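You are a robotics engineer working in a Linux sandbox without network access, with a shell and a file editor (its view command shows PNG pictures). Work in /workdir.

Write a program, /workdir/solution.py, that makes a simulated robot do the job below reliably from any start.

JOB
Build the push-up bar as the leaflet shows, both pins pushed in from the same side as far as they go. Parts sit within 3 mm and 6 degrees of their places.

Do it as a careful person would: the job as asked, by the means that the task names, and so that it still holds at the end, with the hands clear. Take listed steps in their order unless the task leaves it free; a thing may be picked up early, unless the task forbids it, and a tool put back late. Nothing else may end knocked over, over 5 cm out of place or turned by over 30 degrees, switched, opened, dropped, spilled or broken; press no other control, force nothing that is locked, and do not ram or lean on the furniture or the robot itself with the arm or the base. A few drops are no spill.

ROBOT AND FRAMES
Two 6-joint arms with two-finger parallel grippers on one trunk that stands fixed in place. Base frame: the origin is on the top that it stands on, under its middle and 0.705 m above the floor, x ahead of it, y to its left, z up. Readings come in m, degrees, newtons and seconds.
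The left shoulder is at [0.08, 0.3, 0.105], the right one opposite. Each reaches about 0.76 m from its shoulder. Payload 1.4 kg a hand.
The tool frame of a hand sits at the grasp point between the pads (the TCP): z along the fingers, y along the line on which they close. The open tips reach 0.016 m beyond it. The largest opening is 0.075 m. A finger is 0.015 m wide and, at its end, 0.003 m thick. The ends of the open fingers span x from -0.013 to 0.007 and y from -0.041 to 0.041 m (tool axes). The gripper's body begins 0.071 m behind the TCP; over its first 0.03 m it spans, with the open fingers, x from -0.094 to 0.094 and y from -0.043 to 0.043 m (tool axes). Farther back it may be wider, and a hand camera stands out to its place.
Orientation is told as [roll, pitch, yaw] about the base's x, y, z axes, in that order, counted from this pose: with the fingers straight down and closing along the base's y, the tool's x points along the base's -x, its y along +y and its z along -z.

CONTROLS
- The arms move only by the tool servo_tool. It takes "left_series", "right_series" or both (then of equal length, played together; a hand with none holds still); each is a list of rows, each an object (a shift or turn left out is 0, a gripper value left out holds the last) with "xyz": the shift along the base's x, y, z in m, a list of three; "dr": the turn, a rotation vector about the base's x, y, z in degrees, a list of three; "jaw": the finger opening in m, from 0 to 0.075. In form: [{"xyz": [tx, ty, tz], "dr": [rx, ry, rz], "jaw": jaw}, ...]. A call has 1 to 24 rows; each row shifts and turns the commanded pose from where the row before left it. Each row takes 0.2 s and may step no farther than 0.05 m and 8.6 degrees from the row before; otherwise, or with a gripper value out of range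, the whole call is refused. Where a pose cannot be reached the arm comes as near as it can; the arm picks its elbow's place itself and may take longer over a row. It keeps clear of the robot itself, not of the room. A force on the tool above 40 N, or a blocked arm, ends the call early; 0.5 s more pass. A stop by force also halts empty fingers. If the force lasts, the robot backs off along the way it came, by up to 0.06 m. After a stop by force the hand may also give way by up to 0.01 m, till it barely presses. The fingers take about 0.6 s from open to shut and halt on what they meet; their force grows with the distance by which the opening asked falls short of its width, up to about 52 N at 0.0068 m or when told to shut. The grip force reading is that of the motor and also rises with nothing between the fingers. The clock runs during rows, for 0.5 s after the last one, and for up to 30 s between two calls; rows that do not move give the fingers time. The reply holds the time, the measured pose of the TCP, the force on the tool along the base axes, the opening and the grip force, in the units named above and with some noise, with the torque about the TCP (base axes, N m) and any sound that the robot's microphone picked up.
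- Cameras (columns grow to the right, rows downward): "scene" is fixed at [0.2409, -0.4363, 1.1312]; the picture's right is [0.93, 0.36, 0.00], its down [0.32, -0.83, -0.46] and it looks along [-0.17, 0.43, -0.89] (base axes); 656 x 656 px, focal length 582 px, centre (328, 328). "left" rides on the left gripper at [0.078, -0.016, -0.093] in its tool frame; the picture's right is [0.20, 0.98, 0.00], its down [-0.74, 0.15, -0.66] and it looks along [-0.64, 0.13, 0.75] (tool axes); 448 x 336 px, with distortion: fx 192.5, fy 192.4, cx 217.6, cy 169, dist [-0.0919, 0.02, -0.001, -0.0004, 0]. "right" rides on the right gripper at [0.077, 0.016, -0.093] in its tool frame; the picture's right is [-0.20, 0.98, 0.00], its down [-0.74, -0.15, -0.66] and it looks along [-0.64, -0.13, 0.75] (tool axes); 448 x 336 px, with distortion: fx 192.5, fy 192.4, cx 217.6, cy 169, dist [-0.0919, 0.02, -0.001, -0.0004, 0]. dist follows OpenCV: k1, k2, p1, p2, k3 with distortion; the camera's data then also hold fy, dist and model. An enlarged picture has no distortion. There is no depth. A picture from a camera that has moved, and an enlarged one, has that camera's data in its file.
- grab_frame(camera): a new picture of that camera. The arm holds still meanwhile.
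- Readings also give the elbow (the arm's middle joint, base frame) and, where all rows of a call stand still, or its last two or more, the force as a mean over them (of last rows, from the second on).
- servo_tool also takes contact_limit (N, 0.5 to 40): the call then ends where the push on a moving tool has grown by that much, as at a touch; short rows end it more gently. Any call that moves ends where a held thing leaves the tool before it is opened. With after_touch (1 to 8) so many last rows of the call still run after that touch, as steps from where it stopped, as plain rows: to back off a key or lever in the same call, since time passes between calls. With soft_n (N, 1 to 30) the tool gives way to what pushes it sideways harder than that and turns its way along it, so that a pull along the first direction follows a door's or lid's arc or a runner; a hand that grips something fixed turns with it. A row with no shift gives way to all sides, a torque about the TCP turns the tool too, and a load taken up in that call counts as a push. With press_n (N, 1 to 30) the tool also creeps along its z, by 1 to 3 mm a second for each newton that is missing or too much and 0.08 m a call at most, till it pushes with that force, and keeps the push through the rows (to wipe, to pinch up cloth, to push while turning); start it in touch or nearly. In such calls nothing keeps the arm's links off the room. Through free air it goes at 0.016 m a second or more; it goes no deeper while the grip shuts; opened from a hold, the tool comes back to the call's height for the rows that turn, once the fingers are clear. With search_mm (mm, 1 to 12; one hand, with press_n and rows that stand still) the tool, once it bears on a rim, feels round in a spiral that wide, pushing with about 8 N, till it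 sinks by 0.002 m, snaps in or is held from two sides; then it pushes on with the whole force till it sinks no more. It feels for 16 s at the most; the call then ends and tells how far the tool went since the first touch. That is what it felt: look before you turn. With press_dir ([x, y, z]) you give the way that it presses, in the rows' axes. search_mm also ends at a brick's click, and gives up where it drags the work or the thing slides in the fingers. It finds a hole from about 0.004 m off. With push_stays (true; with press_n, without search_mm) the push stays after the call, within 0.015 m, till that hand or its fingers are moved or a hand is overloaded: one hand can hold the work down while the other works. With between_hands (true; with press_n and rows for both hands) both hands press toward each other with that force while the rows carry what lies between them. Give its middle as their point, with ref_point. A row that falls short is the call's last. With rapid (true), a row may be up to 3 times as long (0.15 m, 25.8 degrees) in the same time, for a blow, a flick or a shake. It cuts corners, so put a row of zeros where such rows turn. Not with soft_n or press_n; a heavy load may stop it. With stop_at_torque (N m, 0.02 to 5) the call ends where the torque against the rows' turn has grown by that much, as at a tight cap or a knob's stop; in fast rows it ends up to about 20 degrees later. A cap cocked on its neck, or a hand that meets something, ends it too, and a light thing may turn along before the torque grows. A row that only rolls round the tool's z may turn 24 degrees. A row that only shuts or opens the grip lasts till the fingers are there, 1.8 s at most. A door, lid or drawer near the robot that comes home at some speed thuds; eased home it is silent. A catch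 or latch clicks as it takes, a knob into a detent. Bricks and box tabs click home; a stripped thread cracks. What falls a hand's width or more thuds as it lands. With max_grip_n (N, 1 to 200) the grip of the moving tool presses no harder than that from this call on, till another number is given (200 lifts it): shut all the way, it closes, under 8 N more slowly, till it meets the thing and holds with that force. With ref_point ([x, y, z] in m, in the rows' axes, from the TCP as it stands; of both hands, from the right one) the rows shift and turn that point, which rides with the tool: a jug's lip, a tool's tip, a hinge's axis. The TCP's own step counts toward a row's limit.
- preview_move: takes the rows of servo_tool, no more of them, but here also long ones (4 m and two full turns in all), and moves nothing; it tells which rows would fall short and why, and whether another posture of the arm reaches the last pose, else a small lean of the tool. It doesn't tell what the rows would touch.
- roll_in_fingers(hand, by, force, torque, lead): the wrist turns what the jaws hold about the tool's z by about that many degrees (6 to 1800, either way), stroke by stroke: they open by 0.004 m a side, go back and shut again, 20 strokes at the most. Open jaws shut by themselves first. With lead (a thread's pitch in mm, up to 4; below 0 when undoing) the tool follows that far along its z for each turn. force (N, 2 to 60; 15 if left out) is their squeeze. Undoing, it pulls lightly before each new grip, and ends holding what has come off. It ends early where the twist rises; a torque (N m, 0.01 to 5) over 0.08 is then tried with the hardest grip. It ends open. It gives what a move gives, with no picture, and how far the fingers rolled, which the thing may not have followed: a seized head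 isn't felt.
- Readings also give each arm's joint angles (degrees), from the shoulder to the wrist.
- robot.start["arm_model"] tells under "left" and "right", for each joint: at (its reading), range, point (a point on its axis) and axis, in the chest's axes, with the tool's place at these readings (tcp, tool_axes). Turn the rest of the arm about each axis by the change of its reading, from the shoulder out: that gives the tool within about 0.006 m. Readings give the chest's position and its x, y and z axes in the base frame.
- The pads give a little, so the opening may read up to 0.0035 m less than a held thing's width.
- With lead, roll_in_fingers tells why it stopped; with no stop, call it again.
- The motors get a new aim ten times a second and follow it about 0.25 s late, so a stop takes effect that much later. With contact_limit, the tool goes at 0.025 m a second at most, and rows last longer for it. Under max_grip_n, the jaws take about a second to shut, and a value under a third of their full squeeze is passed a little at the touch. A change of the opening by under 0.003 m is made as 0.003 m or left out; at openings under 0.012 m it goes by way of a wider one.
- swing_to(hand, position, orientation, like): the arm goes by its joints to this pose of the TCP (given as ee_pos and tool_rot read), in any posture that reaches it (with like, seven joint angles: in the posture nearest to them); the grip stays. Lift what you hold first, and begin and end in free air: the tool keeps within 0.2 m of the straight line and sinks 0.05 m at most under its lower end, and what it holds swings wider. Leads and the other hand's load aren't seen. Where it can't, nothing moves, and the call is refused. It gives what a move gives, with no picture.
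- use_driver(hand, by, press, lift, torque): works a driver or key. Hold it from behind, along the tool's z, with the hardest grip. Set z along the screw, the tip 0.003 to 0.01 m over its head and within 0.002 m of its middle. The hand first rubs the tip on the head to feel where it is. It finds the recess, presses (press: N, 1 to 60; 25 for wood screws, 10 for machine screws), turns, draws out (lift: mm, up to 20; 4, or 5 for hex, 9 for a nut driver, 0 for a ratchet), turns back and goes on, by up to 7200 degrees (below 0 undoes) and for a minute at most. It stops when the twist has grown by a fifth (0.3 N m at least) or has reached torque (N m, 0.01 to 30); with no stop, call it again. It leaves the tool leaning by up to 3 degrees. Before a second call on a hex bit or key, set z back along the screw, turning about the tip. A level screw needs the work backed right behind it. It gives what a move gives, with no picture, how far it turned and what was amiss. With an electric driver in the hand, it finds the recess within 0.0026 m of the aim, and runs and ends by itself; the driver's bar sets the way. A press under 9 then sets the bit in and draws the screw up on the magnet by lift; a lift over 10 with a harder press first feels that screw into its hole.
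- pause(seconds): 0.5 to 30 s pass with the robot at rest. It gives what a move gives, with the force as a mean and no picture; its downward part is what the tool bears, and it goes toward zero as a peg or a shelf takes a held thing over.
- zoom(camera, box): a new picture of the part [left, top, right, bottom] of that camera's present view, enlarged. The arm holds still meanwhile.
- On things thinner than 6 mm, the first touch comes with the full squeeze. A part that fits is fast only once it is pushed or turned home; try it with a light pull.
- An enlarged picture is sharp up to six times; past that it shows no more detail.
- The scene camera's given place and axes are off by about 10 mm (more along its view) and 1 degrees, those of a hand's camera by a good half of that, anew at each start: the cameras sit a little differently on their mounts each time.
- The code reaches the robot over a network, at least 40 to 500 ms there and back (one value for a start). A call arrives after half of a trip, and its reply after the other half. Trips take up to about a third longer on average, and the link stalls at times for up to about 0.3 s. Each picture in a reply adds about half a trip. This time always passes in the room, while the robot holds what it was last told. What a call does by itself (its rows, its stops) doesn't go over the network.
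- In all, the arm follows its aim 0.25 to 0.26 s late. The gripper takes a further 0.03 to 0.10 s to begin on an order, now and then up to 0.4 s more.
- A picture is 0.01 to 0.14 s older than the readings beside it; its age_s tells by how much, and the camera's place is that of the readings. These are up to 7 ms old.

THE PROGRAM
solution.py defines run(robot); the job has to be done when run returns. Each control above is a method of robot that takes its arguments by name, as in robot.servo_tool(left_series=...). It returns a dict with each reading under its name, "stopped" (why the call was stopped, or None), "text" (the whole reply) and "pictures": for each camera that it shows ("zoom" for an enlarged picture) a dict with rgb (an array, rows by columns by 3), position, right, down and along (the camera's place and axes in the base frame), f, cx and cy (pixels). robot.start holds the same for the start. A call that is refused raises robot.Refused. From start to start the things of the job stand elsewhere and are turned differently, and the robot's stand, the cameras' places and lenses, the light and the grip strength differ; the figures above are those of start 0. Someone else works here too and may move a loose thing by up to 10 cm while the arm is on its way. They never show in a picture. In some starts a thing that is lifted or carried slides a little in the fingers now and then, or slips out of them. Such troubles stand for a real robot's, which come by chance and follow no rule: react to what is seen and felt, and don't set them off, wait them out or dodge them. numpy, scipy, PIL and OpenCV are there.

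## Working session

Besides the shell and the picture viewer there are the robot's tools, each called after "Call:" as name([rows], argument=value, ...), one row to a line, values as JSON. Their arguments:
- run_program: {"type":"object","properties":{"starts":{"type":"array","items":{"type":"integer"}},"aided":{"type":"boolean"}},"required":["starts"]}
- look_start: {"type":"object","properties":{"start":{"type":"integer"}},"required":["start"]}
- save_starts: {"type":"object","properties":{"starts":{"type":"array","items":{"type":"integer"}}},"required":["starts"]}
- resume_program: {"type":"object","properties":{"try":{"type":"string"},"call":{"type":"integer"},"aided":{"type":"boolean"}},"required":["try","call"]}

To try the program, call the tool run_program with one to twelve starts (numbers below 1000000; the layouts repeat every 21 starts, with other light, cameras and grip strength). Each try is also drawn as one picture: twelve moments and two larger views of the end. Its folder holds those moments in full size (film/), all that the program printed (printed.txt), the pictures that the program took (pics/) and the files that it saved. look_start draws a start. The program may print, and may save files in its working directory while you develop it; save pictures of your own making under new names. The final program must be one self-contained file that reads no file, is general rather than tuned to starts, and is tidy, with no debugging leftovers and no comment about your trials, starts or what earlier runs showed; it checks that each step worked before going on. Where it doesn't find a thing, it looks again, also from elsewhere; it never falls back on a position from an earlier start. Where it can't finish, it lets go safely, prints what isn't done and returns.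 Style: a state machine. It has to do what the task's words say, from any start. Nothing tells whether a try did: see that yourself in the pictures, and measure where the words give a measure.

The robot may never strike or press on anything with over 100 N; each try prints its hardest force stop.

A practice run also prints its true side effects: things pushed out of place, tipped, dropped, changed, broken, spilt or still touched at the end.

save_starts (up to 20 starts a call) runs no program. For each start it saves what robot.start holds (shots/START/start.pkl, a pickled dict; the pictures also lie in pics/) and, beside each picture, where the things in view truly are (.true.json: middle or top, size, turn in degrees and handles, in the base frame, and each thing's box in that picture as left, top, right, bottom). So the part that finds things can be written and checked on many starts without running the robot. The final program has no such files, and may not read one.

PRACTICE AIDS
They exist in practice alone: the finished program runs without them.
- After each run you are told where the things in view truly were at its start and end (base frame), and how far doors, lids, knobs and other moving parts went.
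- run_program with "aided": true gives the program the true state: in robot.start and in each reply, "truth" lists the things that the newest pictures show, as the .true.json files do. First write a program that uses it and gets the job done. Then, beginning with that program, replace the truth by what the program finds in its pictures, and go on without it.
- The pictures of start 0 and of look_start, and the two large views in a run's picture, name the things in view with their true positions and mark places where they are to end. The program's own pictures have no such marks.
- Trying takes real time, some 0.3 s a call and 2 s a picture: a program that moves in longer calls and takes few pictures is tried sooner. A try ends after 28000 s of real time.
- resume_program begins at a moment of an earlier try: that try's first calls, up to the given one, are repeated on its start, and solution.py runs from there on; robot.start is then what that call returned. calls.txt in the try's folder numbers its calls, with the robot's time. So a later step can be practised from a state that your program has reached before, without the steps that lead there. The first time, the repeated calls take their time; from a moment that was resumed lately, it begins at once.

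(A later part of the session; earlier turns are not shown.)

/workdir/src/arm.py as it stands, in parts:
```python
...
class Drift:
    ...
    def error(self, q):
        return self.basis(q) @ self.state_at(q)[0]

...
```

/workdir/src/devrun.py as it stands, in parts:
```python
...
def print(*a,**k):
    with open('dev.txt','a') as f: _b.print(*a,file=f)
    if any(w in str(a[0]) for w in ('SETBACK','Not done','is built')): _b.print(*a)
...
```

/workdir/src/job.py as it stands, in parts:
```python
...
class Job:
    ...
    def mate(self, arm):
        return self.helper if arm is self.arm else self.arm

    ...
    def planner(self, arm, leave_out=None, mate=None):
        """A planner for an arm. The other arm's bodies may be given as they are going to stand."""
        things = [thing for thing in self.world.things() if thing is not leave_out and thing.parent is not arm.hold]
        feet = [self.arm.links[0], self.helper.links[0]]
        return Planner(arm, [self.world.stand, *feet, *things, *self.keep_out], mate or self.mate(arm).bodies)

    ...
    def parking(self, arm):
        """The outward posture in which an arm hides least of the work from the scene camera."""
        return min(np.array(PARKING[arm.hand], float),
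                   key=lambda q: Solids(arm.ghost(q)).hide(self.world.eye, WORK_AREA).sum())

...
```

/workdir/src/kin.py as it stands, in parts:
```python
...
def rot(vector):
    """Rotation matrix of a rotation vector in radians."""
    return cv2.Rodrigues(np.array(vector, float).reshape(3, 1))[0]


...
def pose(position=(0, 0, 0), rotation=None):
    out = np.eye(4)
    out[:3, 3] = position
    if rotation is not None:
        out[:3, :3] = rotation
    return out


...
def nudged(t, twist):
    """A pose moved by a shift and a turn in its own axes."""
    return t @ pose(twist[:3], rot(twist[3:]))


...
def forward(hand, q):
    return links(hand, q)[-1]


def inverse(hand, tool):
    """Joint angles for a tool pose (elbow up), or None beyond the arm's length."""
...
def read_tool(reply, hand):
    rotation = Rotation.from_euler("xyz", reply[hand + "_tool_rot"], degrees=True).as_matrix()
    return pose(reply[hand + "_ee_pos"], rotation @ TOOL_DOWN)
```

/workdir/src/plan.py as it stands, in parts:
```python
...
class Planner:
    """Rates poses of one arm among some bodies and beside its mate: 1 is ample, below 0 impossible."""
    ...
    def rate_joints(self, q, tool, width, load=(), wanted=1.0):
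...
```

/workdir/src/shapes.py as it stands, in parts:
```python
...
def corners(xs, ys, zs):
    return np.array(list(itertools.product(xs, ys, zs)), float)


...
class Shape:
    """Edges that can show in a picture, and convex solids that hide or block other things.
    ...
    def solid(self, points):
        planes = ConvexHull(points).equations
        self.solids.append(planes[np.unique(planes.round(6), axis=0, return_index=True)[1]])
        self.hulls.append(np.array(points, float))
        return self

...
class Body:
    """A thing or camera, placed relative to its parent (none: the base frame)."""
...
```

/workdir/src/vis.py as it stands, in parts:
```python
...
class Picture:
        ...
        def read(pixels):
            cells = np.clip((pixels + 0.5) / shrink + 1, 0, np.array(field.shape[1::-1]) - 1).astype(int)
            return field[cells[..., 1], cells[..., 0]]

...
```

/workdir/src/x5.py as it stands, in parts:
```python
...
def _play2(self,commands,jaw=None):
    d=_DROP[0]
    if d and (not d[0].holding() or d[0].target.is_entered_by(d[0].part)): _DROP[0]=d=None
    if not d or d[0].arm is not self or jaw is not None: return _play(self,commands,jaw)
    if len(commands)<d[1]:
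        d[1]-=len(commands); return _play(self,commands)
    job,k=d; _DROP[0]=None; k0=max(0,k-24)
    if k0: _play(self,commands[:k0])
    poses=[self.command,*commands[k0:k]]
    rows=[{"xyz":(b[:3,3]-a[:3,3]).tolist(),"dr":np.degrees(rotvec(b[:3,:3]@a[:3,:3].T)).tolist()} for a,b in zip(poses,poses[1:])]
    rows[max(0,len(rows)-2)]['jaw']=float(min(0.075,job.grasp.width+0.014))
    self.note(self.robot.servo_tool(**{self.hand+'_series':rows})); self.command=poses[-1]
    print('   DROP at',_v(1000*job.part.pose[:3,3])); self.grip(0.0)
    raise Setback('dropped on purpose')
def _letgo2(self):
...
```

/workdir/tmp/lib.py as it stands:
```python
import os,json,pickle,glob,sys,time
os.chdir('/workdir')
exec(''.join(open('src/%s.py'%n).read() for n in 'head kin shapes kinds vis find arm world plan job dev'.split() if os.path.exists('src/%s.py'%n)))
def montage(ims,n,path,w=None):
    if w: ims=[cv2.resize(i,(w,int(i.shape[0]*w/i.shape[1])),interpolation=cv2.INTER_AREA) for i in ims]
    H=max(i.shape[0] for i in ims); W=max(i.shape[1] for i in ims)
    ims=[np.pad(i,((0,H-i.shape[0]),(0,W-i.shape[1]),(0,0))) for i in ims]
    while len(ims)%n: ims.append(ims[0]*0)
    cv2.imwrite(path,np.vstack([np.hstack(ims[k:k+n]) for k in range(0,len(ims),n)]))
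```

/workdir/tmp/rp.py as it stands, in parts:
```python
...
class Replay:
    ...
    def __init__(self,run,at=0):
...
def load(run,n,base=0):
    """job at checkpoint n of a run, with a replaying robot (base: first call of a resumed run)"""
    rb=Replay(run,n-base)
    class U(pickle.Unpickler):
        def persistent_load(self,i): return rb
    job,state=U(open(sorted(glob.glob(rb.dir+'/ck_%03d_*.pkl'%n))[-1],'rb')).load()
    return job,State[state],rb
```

View /workdir/runs/025_start13/film.png

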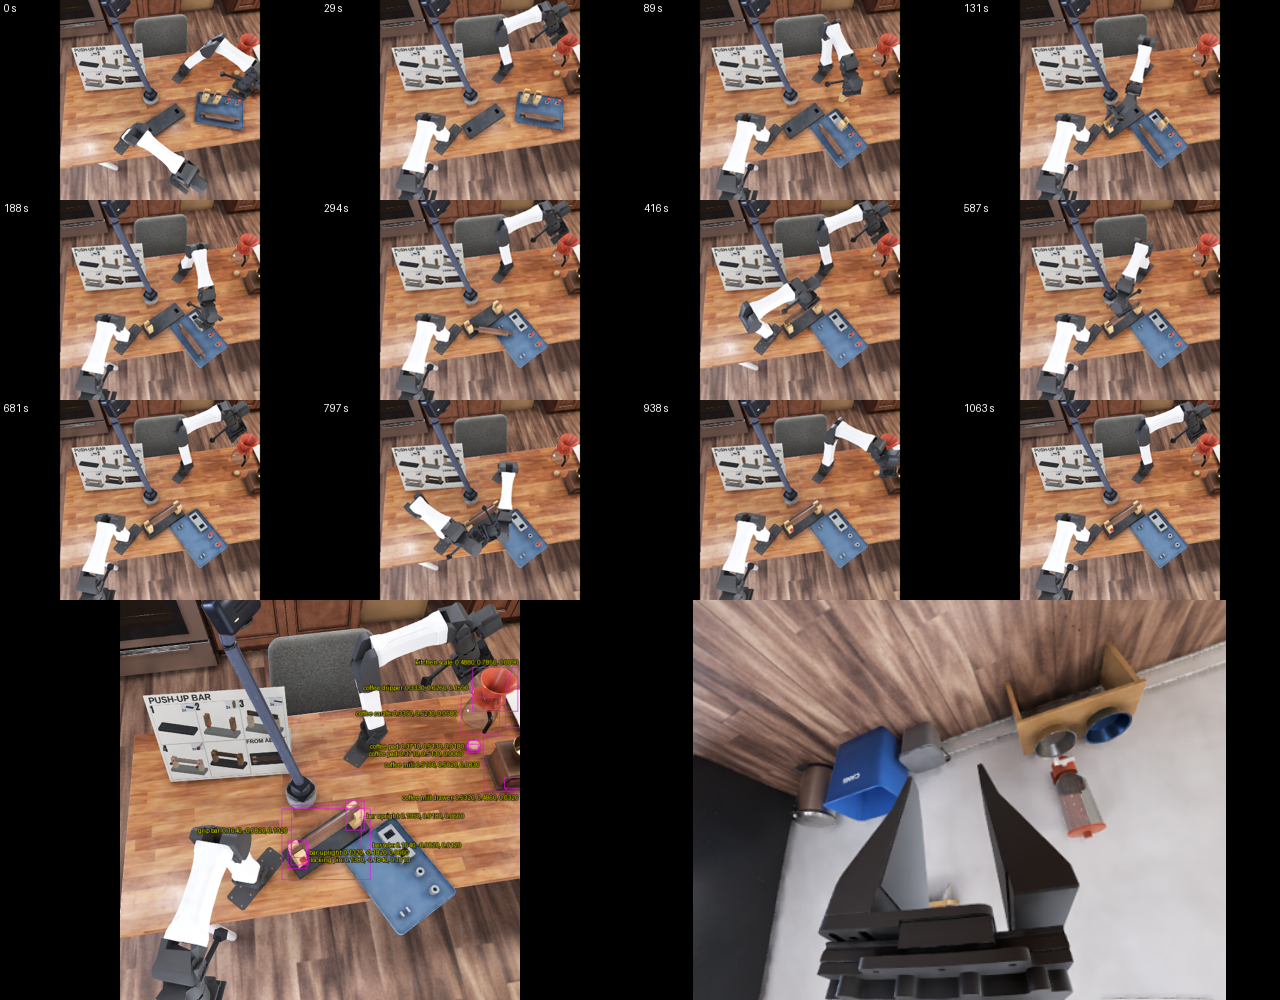

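```bash
cd /workdir; cat >> tmp/rp.py <<'E'
def ck(run,n,state='*'):
    class U(pickle.Unpickler):
        def persistent_load(self,i): return None
    return U(open(sorted(glob.glob('runs/%s/ck_%03d_%s.pkl'%(run,n,state)))[-1],'rb')).load()[0]
def who(pl,q,width,bodies,load=()):
    """which body is nearest"""
    tool=nudged(forward(pl.arm.hand,q),pl.arm.drift.error(q))
    far=Body('far',Shape().solid(corners((9,10),(9,10),(9,10))))
    out=[(Planner(pl.arm,[b],[far]).rate_joints(q,tool,width,load),b.name) for b in bodies]
    return min(out)
E
cat > tmp/a1.py <<'E'
exec(open('/workdir/tmp/rp.py').read())
j=ck('025_start1',82,'SURVEY'); h=j.helper; pl=j.planner(h); g=j.parking(h)
print(h.q,g,j.arm.q,pl.rate_joints(h.q,h.tool.pose,h.width), h.tool.pose[:3,3], h.tool.pose[:3,2])
bodies=list(dict.fromkeys(pl.room.owners+pl.mate.owners))
for lift in (0,16,38):
    sh=np.linspace(0,1,17)[1:]; arch=np.minimum(1,np.minimum(sh,1-sh)/.25)
    path=h.q+np.outer(sh,g-h.q)+np.outer(arch,[0,-lift,-.2*lift,0,0,0])
    print(lift,[(round(pl.rate_joints(q,forward('right',q),h.width,(),1+5*a),1),who(pl,q,h.width,bodies)[1][:5]) for q,a in zip(path,arch)])
E
python tmp/a1.py | sed 's/np.float64//g'
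```

```text
Traceback (most recent call last):
  File "/workdir/tmp/a1.py", line 2, in <module>
    j=ck('025_start1',82,'SURVEY'); h=j.helper; pl=j.planner(h); g=j.parking(h)
  File "<string>", line 40, in ck
_pickle.UnpicklingError: slot state is not a dictionary
```

View /workdir/runs/025_start1/film/11_scene.png

```text
The path /workdir/runs/025_start1/film/11_scene.png does not exist. Please provide a valid path.
```

```bash
cd /workdir; ls runs/025_start1/film | head -20; cat >> tmp/rp.py <<'E'
Picture.__setstate__=lambda self,s:self.__init__(*s) if isinstance(s,tuple) else self.__dict__.update(s)
E
python tmp/a1.py | sed 's/np.float64//g'
```

```text
00_0s.png
01_15s.png
02_15s.png
03_21s.png
04_39s.png
05_50s.png
06_55s.png
07_74s.png
08_90s.png
09_102s.png
10_108s.png
11_120s.png
[ 20.05   7.05 111.24  60.04  53.91 -53.55] [-60.   0.  90.  70.  90.   0.] [ 64.03   9.26  82.13  72.8   68.54 -46.61] -0.4870643862705961 [ 0.29 -0.15  0.07] [-0.23  0.54 -0.81]
0 [((-0.3), 'finge'), ((-0.4), 'finge'), ((-0.5), 'finge'), ((-0.7), 'finge'), ((-0.7), 'finge'), ((-0.6), 'finge'), ((-0.7), 'finge'), ((-0.8), 'finge'), ((-0.7), 'finge'), ((-0.6), 'finge'), ((-0.7), 'finge'), ((-0.7), 'finge'), ((-0.7), 'finge'), ((-0.7), 'finge'), ((-0.7), 'finge'), ((-0.7), 'finge')]
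16 [((-0.3), 'finge'), ((-0.3), 'finge'), ((-0.6), 'finge'), ((-0.7), 'finge'), ((-0.7), 'finge'), ((-0.7), 'finge'), ((-0.7), 'finge'), ((-0.7), 'finge'), ((-0.8), 'finge'), ((-0.8), 'finge'), ((-0.7), 'finge'), ((-0.7), 'finge'), ((-0.5), 'finge'), ((-0.6), 'finge'), ((-0.6), 'finge'), ((-0.7), 'finge')]
38 [((-0.3), 'finge'), ((-0.8), 'finge'), ((-0.6), 'finge'), ((-0.7), 'finge'), ((-0.6), 'finge'), ((-0.5), 'finge'), ((-0.4), 'finge'), ((-0.3), 'finge'), ((-0.6), 'finge'), ((-0.8), 'finge'), ((-0.8), 'finge'), ((-0.6), 'finge'), ((-1.0), 'finge'), ((-0.5), 'finge'), ((-0.6), 'finge'), ((-0.7), 'finge')]
```

View /workdir/runs/025_start1/look_082.jpg

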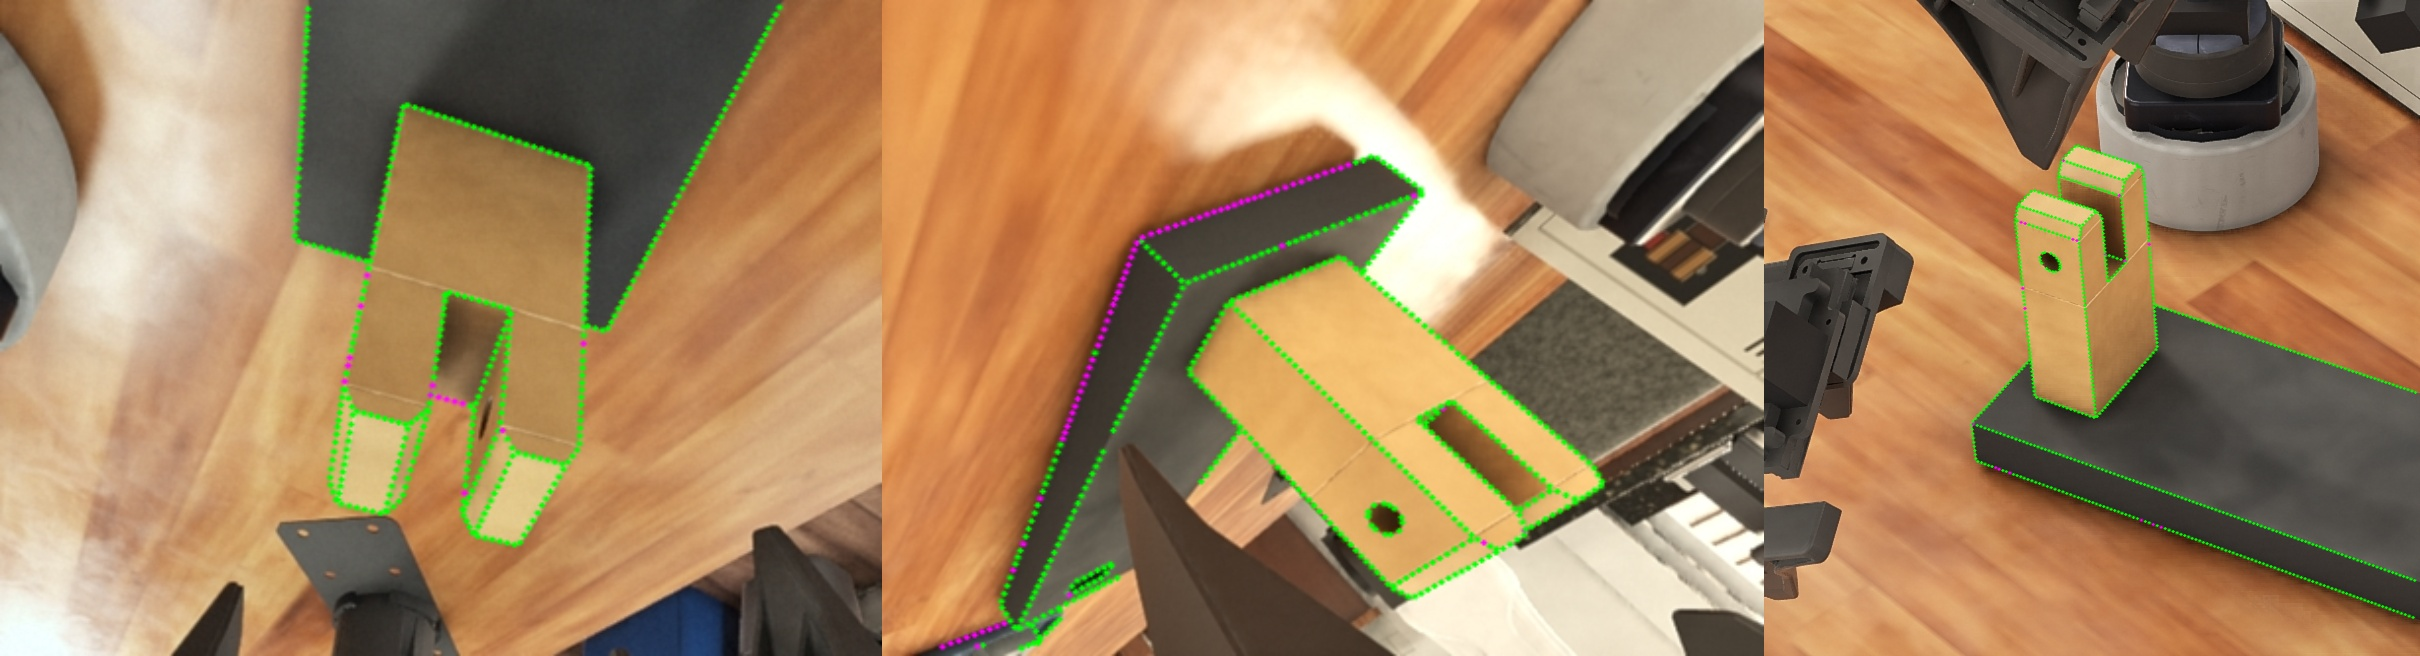

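```bash
cd /workdir; cat > tmp/a1.py <<'E'
exec(open('/workdir/tmp/rp.py').read())
j=ck('025_start1',82,'SURVEY'); h=j.helper; pl=j.planner(h); g=j.parking(h)
print(j.arm.hand,h.hand,[b.name for b in dict.fromkeys(pl.room.owners)],[b.name for b in dict.fromkeys(pl.mate.owners)])
bodies=list(dict.fromkeys(pl.room.owners+pl.mate.owners))
far=Body('far',Shape().solid(corners((9,10),(9,10),(9,10))))
for q in (h.q,g):
    print([(b.name,round(Planner(h,[b],[far]).rate_joints(q,forward('right',q),h.width),1)) for b in bodies], forward('right',q)[:3,3])
print([(b.name,b.pose[:3,3]) for b in j.arm.bodies])
E
python tmp/a1.py | sed 's/np.float64//g'
```

```text
left right ['stand', 'link', 'link', 'sole', 'tray', 'upright', 'upright', 'grip bar', 'pin', 'pin', 'other things', 'leaflet'] ['tool', 'left', 'finger', 'finger', 'link', 'link', 'link', 'link']
[('stand', 1.0), ('link', 1.0), ('link', 1.0), ('sole', 1.0), ('tray', 1.0), ('upright', 1.0), ('upright', 1.0), ('grip bar', 1.0), ('pin', 1.0), ('pin', 1.0), ('other things', 1.0), ('leaflet', 1.0), ('tool', 1.0), ('left', 1.0), ('finger', 1.0), ('finger', (0.2)), ('link', 1.0), ('link', 1.0), ('link', 1.0)] [ 0.3  -0.14  0.07]
[('stand', 1.0), ('link', 1.0), ('link', 1.0), ('sole', 1.0), ('tray', 1.0), ('upright', 1.0), ('upright', 1.0), ('grip bar', 1.0), ('pin', 1.0), ('pin', 1.0), ('other things', 1.0), ('leaflet', 1.0), ('tool', 1.0), ('left', 1.0), ('finger', 1.0), ('finger', (-0.2)), ('link', 1.0), ('link', 1.0), ('link', 1.0)] [ 0.21 -0.56  0.19]
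[('tool', array([ 0.18, -0.03,  0.18])), ('left', array([0.21, 0.08, 0.23])), ('finger', array([ 0.15, -0.02,  0.18])), ('finger', array([ 0.21, -0.04,  0.18])), ('link', array([0.06, 0.3 , 0.  ])), ('link', array([0.07, 0.28, 0.1 ])), ('link', array([0.09, 0.24, 0.37])), ('link', array([0.2 , 0.02, 0.42]))]
```

```bash
cd /workdir; python tmp/sum.py 025_start0 025_start2 025_start4 025_start6 025_start7 025_start8 | cut -c1-330 | grep -E "^0|\{|!!|miss" | sed 's/dropped on purpose/DROP/; s/ scene ->//'; sed -n '/DROP/,/#140/p' runs/025_start0/dev.txt | grep -E "short|find|plan|ERRupr|SETB" | cut -c1-190 | head -50
```

```text
025_start0: S
  l upr>fir !!#36 DROP S {#48 upright (256.2 49.7 39.1)(0.6 -0.8 0.0) 0.94 31s}
  l upr>fir E 22/2.7 22/1.7 23/1.4 18/6.7 21/1.1 18/5.6 22/1.0 18/5.1 !!#115 the first upright does not go in E 22/1.0 18/4.7 22/0.8 18/6.3 21/1.3 18/4.8 !!#140 the first upright does not go in S
  l gri>gri !!#209 DROP S {#220 grip bar (459.0 132.8 21.8)(0.4 -0.6 0.7) 0.95 5s}
  l pin>fir !!#297 DROP S {#312 pin (283.7 -75.4 12.8)(0.2 -0.9 -0.3) 0.64 13s}
  l pin>sec E !!#427 DROP S {#444 pin None 22s} {#449 pin scene -> (293.4 -44.5 19.0)(0.3 -0.9 -0.3) 0.72 14s}
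025_start2: S
  l upr>sec !!#63 DROP S {#74 upright (292.5 218.0 24.9)(-0.8 0.6 0.0) 0.89 35s}
  l gri>gri !!#145 DROP S {#156 grip bar (469.0 211.4 21.8)(-0.4 0.9 0.1) 0.93 5s}
  l pin>fir !!#229 DROP S {#244 pin (480.0 203.7 12.8)(-0.5 -0.9 0.1) 0.85 11s}
  l pin>spo L !!#345 DROP L =-1.0
025_start4: S
  l upr>fir !!#36 DROP S {#51 upright (352.5 78.8 25.4)(0.9 0.5 -0.1) 0.76 31s}
  l gri>gri E !!#161 DROP S {#170 upright False } {#177 upright None 64s} {#182 upright scene -> None 48s} {#187 upright scene -> (284.7 80.7 24.9)(-0.0 -0.0 1.0) 0.55 61s} {#192 grip bar scene -> (213.2 -10.3 140.0)(0.6 -0.6 0.5) 0.75 28s}
  l pin>spo L !!#337 DROP S {#353 pin (492.1 229.3 13.1)(0.0 1.0 0.1) 0.72 13s}
025_start6: S
  l upr>fir !!#33 DROP S {#45 upright (247.1 76.8 39.1)(1.0 -0.2 -0.0) 0.91 28s}
  l gri>gri !!#149 DROP S {#161 grip bar (288.0 -106.5 18.4)(0.0 -0.0 1.0) 0.92 6s}
  r gri>gri E 46/2.3 45/0.5 35/2.3 P 37.2 !!#194 the grip bar does not go home E 48/0.6 31/0.7 P 17.9 0.8 =0.4
  l pin>spo !!#242 DROP S {#257 pin (501.3 106.0 18.0)(-0.6 0.7 0.3) 0.73 14s}
  l pin>spo !!#360 DROP S {#375 pin (491.2 258.3 12.9)(0.9 -0.4 0.1) 0.80 12s}
025_start7: S
  l upr>sec E !!#82 DROP S {#95 upright (291.6 43.7 50.3)(1.0 0.0 -0.3) 0.88 12s}
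  l gri>gri !!#171 DROP S {#183 grip bar (347.7 47.9 25.1)(-0.8 0.0 -0.6) 0.91 4s}
  l pin>fir !!#267 DROP S {#282 pin (305.8 -90.2 8.9)(1.0 0.2 0.1) 0.84 15s}
  l pin>spo !!#357 DROP S {#368 pin (523.7 293.2 12.8)(0.9 -0.5 0.1) 0.93 2s}
025_start8: S
  l upr>sec E 20/0.7 !!#74 DROP E 17/1.4 22/0.6 7/0.4 P 0.8 =0.7
  l gri>gri !!#123 DROP S {#134 grip bar (552.0 200.6 22.9)(0.5 -0.6 0.6) 0.92 5s}
  l gri>gri E 38/2.7 44/1.8 44/1.9 44/1.3 35/2.1 P 34.8 34.8 34.8 34.8 !!#180 the grip bar does not go home E 48/1.7 45/0.6 33/0.5 P 18.7 4.5 0.9 =0.3
  l pin>spo !!#237 DROP S {#252 pin (518.7 237.6 12.9)(-0.2 -1.0 0.1) 0.78 13s}
  l pin>fir !!#264 DROP S {#279 pin (559.0 57.1 8.9)(0.9 -0.3 0.1) 0.85 11s}
  SETBACK #36 Setback dropped on purpose
   find#48 upright scene (271.0 31.0 25.0) -> (256.2 49.7 39.1)(0.6 -0.8 0.0) 0.94 31s
   [('sole', '(178.5 -57.3 24.0)', 47.8), ('tray', '(410.6 211.6 0.0)', 32.9)] [False, False, False, False, False]  ERRsol(0.5 0.7 1.5) ERRupr(0.5 1.4 -0.9) ERRgri(0.5 1.4 -0.1) ERRpin(0.4 1
  plan left upright -> spot z in part (1.0 0.0 -0.0) 1s
      short 16.8 aside 3.6 turned 0.3 (-0.4 3.6) w49.6
      short 9.6 aside 0.5 turned 0.2 (0.5 -0.2) w49.6
  released  ERRupr(-0.4 0.3 0.3)
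  plan left upright -> first upright z in part (0.8 0.0 -0.6) 5s
      short 36.5 aside 6.2 turned 1.9 (5.5 2.7) w49.6
      short 22.0 aside 2.7 turned 0.5 (2.7 0.4) w49.6
      short 22.0 aside 1.7 turned 0.3 (-1.6 0.5) w49.6
   #97 [l s97/85 u83/104] [s s82/256 u91/167] ERRupr(0.3 -0.2 1.7) 1s
      short 22.9 aside 1.4 turned 0.3 (-1.1 -0.7) w49.6
      short 17.8 aside 6.7 turned 2.0 (-4.1 -5.2) w49.6
   #104 [l s97/88 u81/104] [s s80/256 u93/166] dL(0.9 1.4 -0.9 -0.1 0.0 -0.1) ERRupr(-0.1 0.3 1.7) 1s
      short 20.9 aside 1.1 turned 0.4 (-1.0 0.3) w49.6
      short 17.7 aside 5.6 turned 1.4 (-3.9 -3.9) w49.6
      short 22.1 aside 1.0 turned 0.3 (-0.7 0.7) w49.6
      short 17.6 aside 5.1 turned 1.2 (-3.6 -3.7) w49.6
  SETBACK #115 Setback the first upright does not go in
      short 41.0 aside 0.6 turned 0.5 (-0.4 0.4) w49.6
   #122 [l s96/89 u81/103] [s s80/257 u94/170] dL(-1.4 -1.5 0.6 0.1 0.0 0.2) ERRupr(0.6 0.5 1.7) 2s
      short 21.8 aside 1.0 turned 0.2 (-0.1 1.0) w49.6
      short 17.7 aside 4.7 turned 1.3 (-3.7 -2.9) w49.6
      short 21.5 aside 0.8 turned 0.1 (-0.5 -0.5) w49.6
      short 17.7 aside 6.3 turned 1.5 (-4.4 -4.4) w49.6
      short 21.3 aside 1.3 turned 0.2 (-0.7 1.1) w49.6
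      short 17.6 aside 4.8 turned 1.2 (-3.7 -3.2) w49.6
  SETBACK #140 Setback the first upright does not go in
  SETBACK #209 Setback dropped on purpose
   find#220 grip bar scene (463.0 133.0 25.0) -> (459.0 132.8 21.8)(0.4 -0.6 0.7) 0.95 5s
   [('sole', '(178.4 -57.1 23.8)', 47.8), ('tray', '(410.6 211.5 0.2)', 32.9)] [True, True, False, False, False]  ERRsol(0.4 0.9 1.3) ERRupr(0.6 1.4 -0.2) ERRpin(0.4 1.3 0.4)
  plan left grip bar -> grip bar z in part (-0.2 -0.8 -0.5) 63s
      short 55.0 aside 7.4 turned 3.6 (2.4 5.0) w34.8
      short 36.1 aside 3.0 turned 2.5 (1.4 2.1) w34.8
      short 39.7 aside 2.0 turned 2.0 (0.2 1.6) w34.8
      short 42.9 aside 0.9 turned 0.2 (-0.8 -0.2) w34.8
      short 31.1 aside 1.2 turned 0.8 (-0.8 -0.7) w34.8
      short 16.1 aside 0.3 turned 0.3 (-0.1 0.2) w34.8
      short 0.4 aside 1.6 turned 0.9 (-0.7 -1.4) w34.8
  plan left pin -> spot z in part (0.9 0.0 -0.5) 3s
      short 30.3 aside 2.4 turned 1.7 (2.4 0.3) w16.3
      short 9.0 aside 0.9 turned 0.6 (0.4 0.7) w16.3
  plan left pin -> first pin z in part (1.0 0.0 0.1) 3s
  SETBACK #297 Setback dropped on purpose
   find#312 pin scene (286.0 -89.0 25.0) -> (283.7 -75.4 12.8)(0.2 -0.9 -0.3) 0.64 13s
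   [('sole', '(178.1 -57.2 23.9)', 47.8), ('tray', '(410.5 210.9 -0.1)', 32.6)] [True, True, True, False, False]  ERRsol(0.1 0.8 1.4) ERRupr(-0.6 1.2 -0.1)
  plan right pin -> first pin z in part (1.0 0.0 -0.0) 2s
      short 83.4 aside 6.7 turned 0.8 (-0.8 6.6) w16.6
      short 60.5 aside 2.9 turned 0.5 (1.1 2.7) w16.6
```

```bash
cd /workdir; cat > tmp/a2.py <<'E'
exec(open('/workdir/tmp/rp.py').read())
run,a,b=sys.argv[1],int(sys.argv[2]),int(sys.argv[3]); hand=sys.argv[4] if len(sys.argv)>4 else 'left'
log=pickle.load(open('runs/%s/log.pkl'%run,'rb'))
cmd=read_tool(log[0][2],hand); q0=None
for i,(n,kw,r) in enumerate(log[:b+1]):
    if n=='servo_tool' and hand+'_series' in kw and 'refused' not in r:
        for row in kw[hand+'_series']: cmd=pose(cmd[:3,3]+row['xyz'],rot(np.radians(row['dr']))@cmd[:3,:3])
        if r['stopped']: cmd=read_tool(r,hand)
        rd=read_tool(r,hand); q=inverse(hand,rd)
        if i>=a: print(i,len(kw[hand+'_series']),'dq',q-q0,'lag',inverse(hand,cmd)-q,'dxyz',((rd-r0)[:3,3]*1000).round(1),'F',r[hand+'_wrist_force'])
        q0,r0=q,rd
print(q)
E
python tmp/a2.py 025_start0 88 113
```

```text
90 6 dq [ 0.4  -0.93 -1.87  2.65  0.1   0.87] lag [ 0.52 -2.15 -1.31  0.45 -1.2   1.04] dxyz [-3.5  0.8 13.2] F [1.3, 0.3, -4.2]
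91 6 dq [-0.34  0.94  2.22 -3.88 -0.03 -0.05] lag [-0.25  0.73  1.08 -2.27 -1.07  0.77] dxyz [  3.6  -2.9 -13.3] F [-0.9, 0.0, 1.8]
94 6 dq [-0.22 -0.56 -3.14  4.58 -0.09 -0.03] lag [-0.38 -2.56 -0.65 -0.38 -0.99  0.75] dxyz [ 0.9  1.8 15.1] F [-1.0, -1.2, -4.6]
95 7 dq [ 0.06  0.47  3.1  -4.66  0.1  -0.03] lag [-0.23  0.73  1.47 -2.62  0.74  0.75] dxyz [  0.5  -2.1 -14.1] F [-0.5, 0.5, 1.5]
98 5 dq [ 0.05  0.14  1.94 -3.77 -0.08  0.14] lag [-0.23  1.47  1.66 -1.69  0.33  0.58] dxyz [ 0.5 -3.5 -5.8] F [-0.2, 1.2, 5.2]
101 6 dq [-0.19 -1.14 -4.28  7.31 -0.21 -0.06] lag [-0.31 -2.04 -1.08  0.18  0.46  0.64] dxyz [-0.8  5.3 21.3] F [-1.3, -0.3, -4.5]
102 7 dq [ 0.4   1.14  2.76 -4.    0.07  0.07] lag [ 0.37  0.74  1.02 -2.05  0.95  0.57] dxyz [ -2.5  -1.6 -17.9] F [0.8, 0.9, 1.6]
105 5 dq [ 0.04  0.18  1.22 -2.8  -0.13  0.14] lag [ 0.34  1.3   1.75 -1.92  1.35  0.43] dxyz [ 0.5 -3.5 -3.5] F [-0.7, 1.0, 5.1]
108 6 dq [-0.07 -1.43 -3.7   6.37  0.25 -0.05] lag [ 0.41 -2.01 -1.51  0.78  0.91  0.48] dxyz [-0.3  4.6 21. ] F [0.1, -0.5, -5.2]
109 7 dq [ 0.05  0.92  2.63 -3.64 -0.08 -0.03] lag [ 0.34  1.01  0.76 -1.75  0.44  0.5 ] dxyz [ -0.4  -0.7 -16. ] F [0.7, 0.2, 2.4]
112 5 dq [ 0.05  0.46  1.02 -2.58  0.09  0.28] lag [ 0.28  1.5   1.53 -1.82  0.94  0.22] dxyz [ 0.9 -3.6 -5. ] F [1.3, 1.5, 5.8]
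[ 71.46  15.22 105.54  22.29  45.85 -43.78]
```

```bash
cd /workdir; ls; wc -l src/*.py; cat mk.sh; ls runs | tail -20
```

```text
mk.sh
old
pics
runs
shots
solution.py
src
start0
tmp
   195 src/arm.py
    38 src/dev.py
   103 src/devrun.py
    34 src/e4.py
    29 src/e5.py
   122 src/find.py
    27 src/head.py
   574 src/job.py
   133 src/kin.py
   110 src/kinds.py
   231 src/plan.py
   296 src/shapes.py
   309 src/vis.py
   246 src/world.py
     8 src/x1.py
    12 src/x2.py
    18 src/x3.py
    23 src/x4.py
    37 src/x5.py
  2545 total
#!/bin/bash
# mk.sh [checkpoint] [extra.py]
cd /workdir/src; (cat head.py kin.py shapes.py kinds.py vis.py find.py arm.py world.py plan.py job.py dev.py devrun.py; echo "RESUME='${1:+/workdir/$1}'"; [ -n "$2" ] && cat $2) > ../solution.py; cd ..; python -c "import solution"
024_start15
024_start16
024_start19
024_start21
024_start23
024_start26
024_start27
024_start39
025_start0
025_start1
025_start10
025_start11
025_start12
025_start13
025_start2
025_start3
025_start4
025_start6
025_start7
025_start8
```

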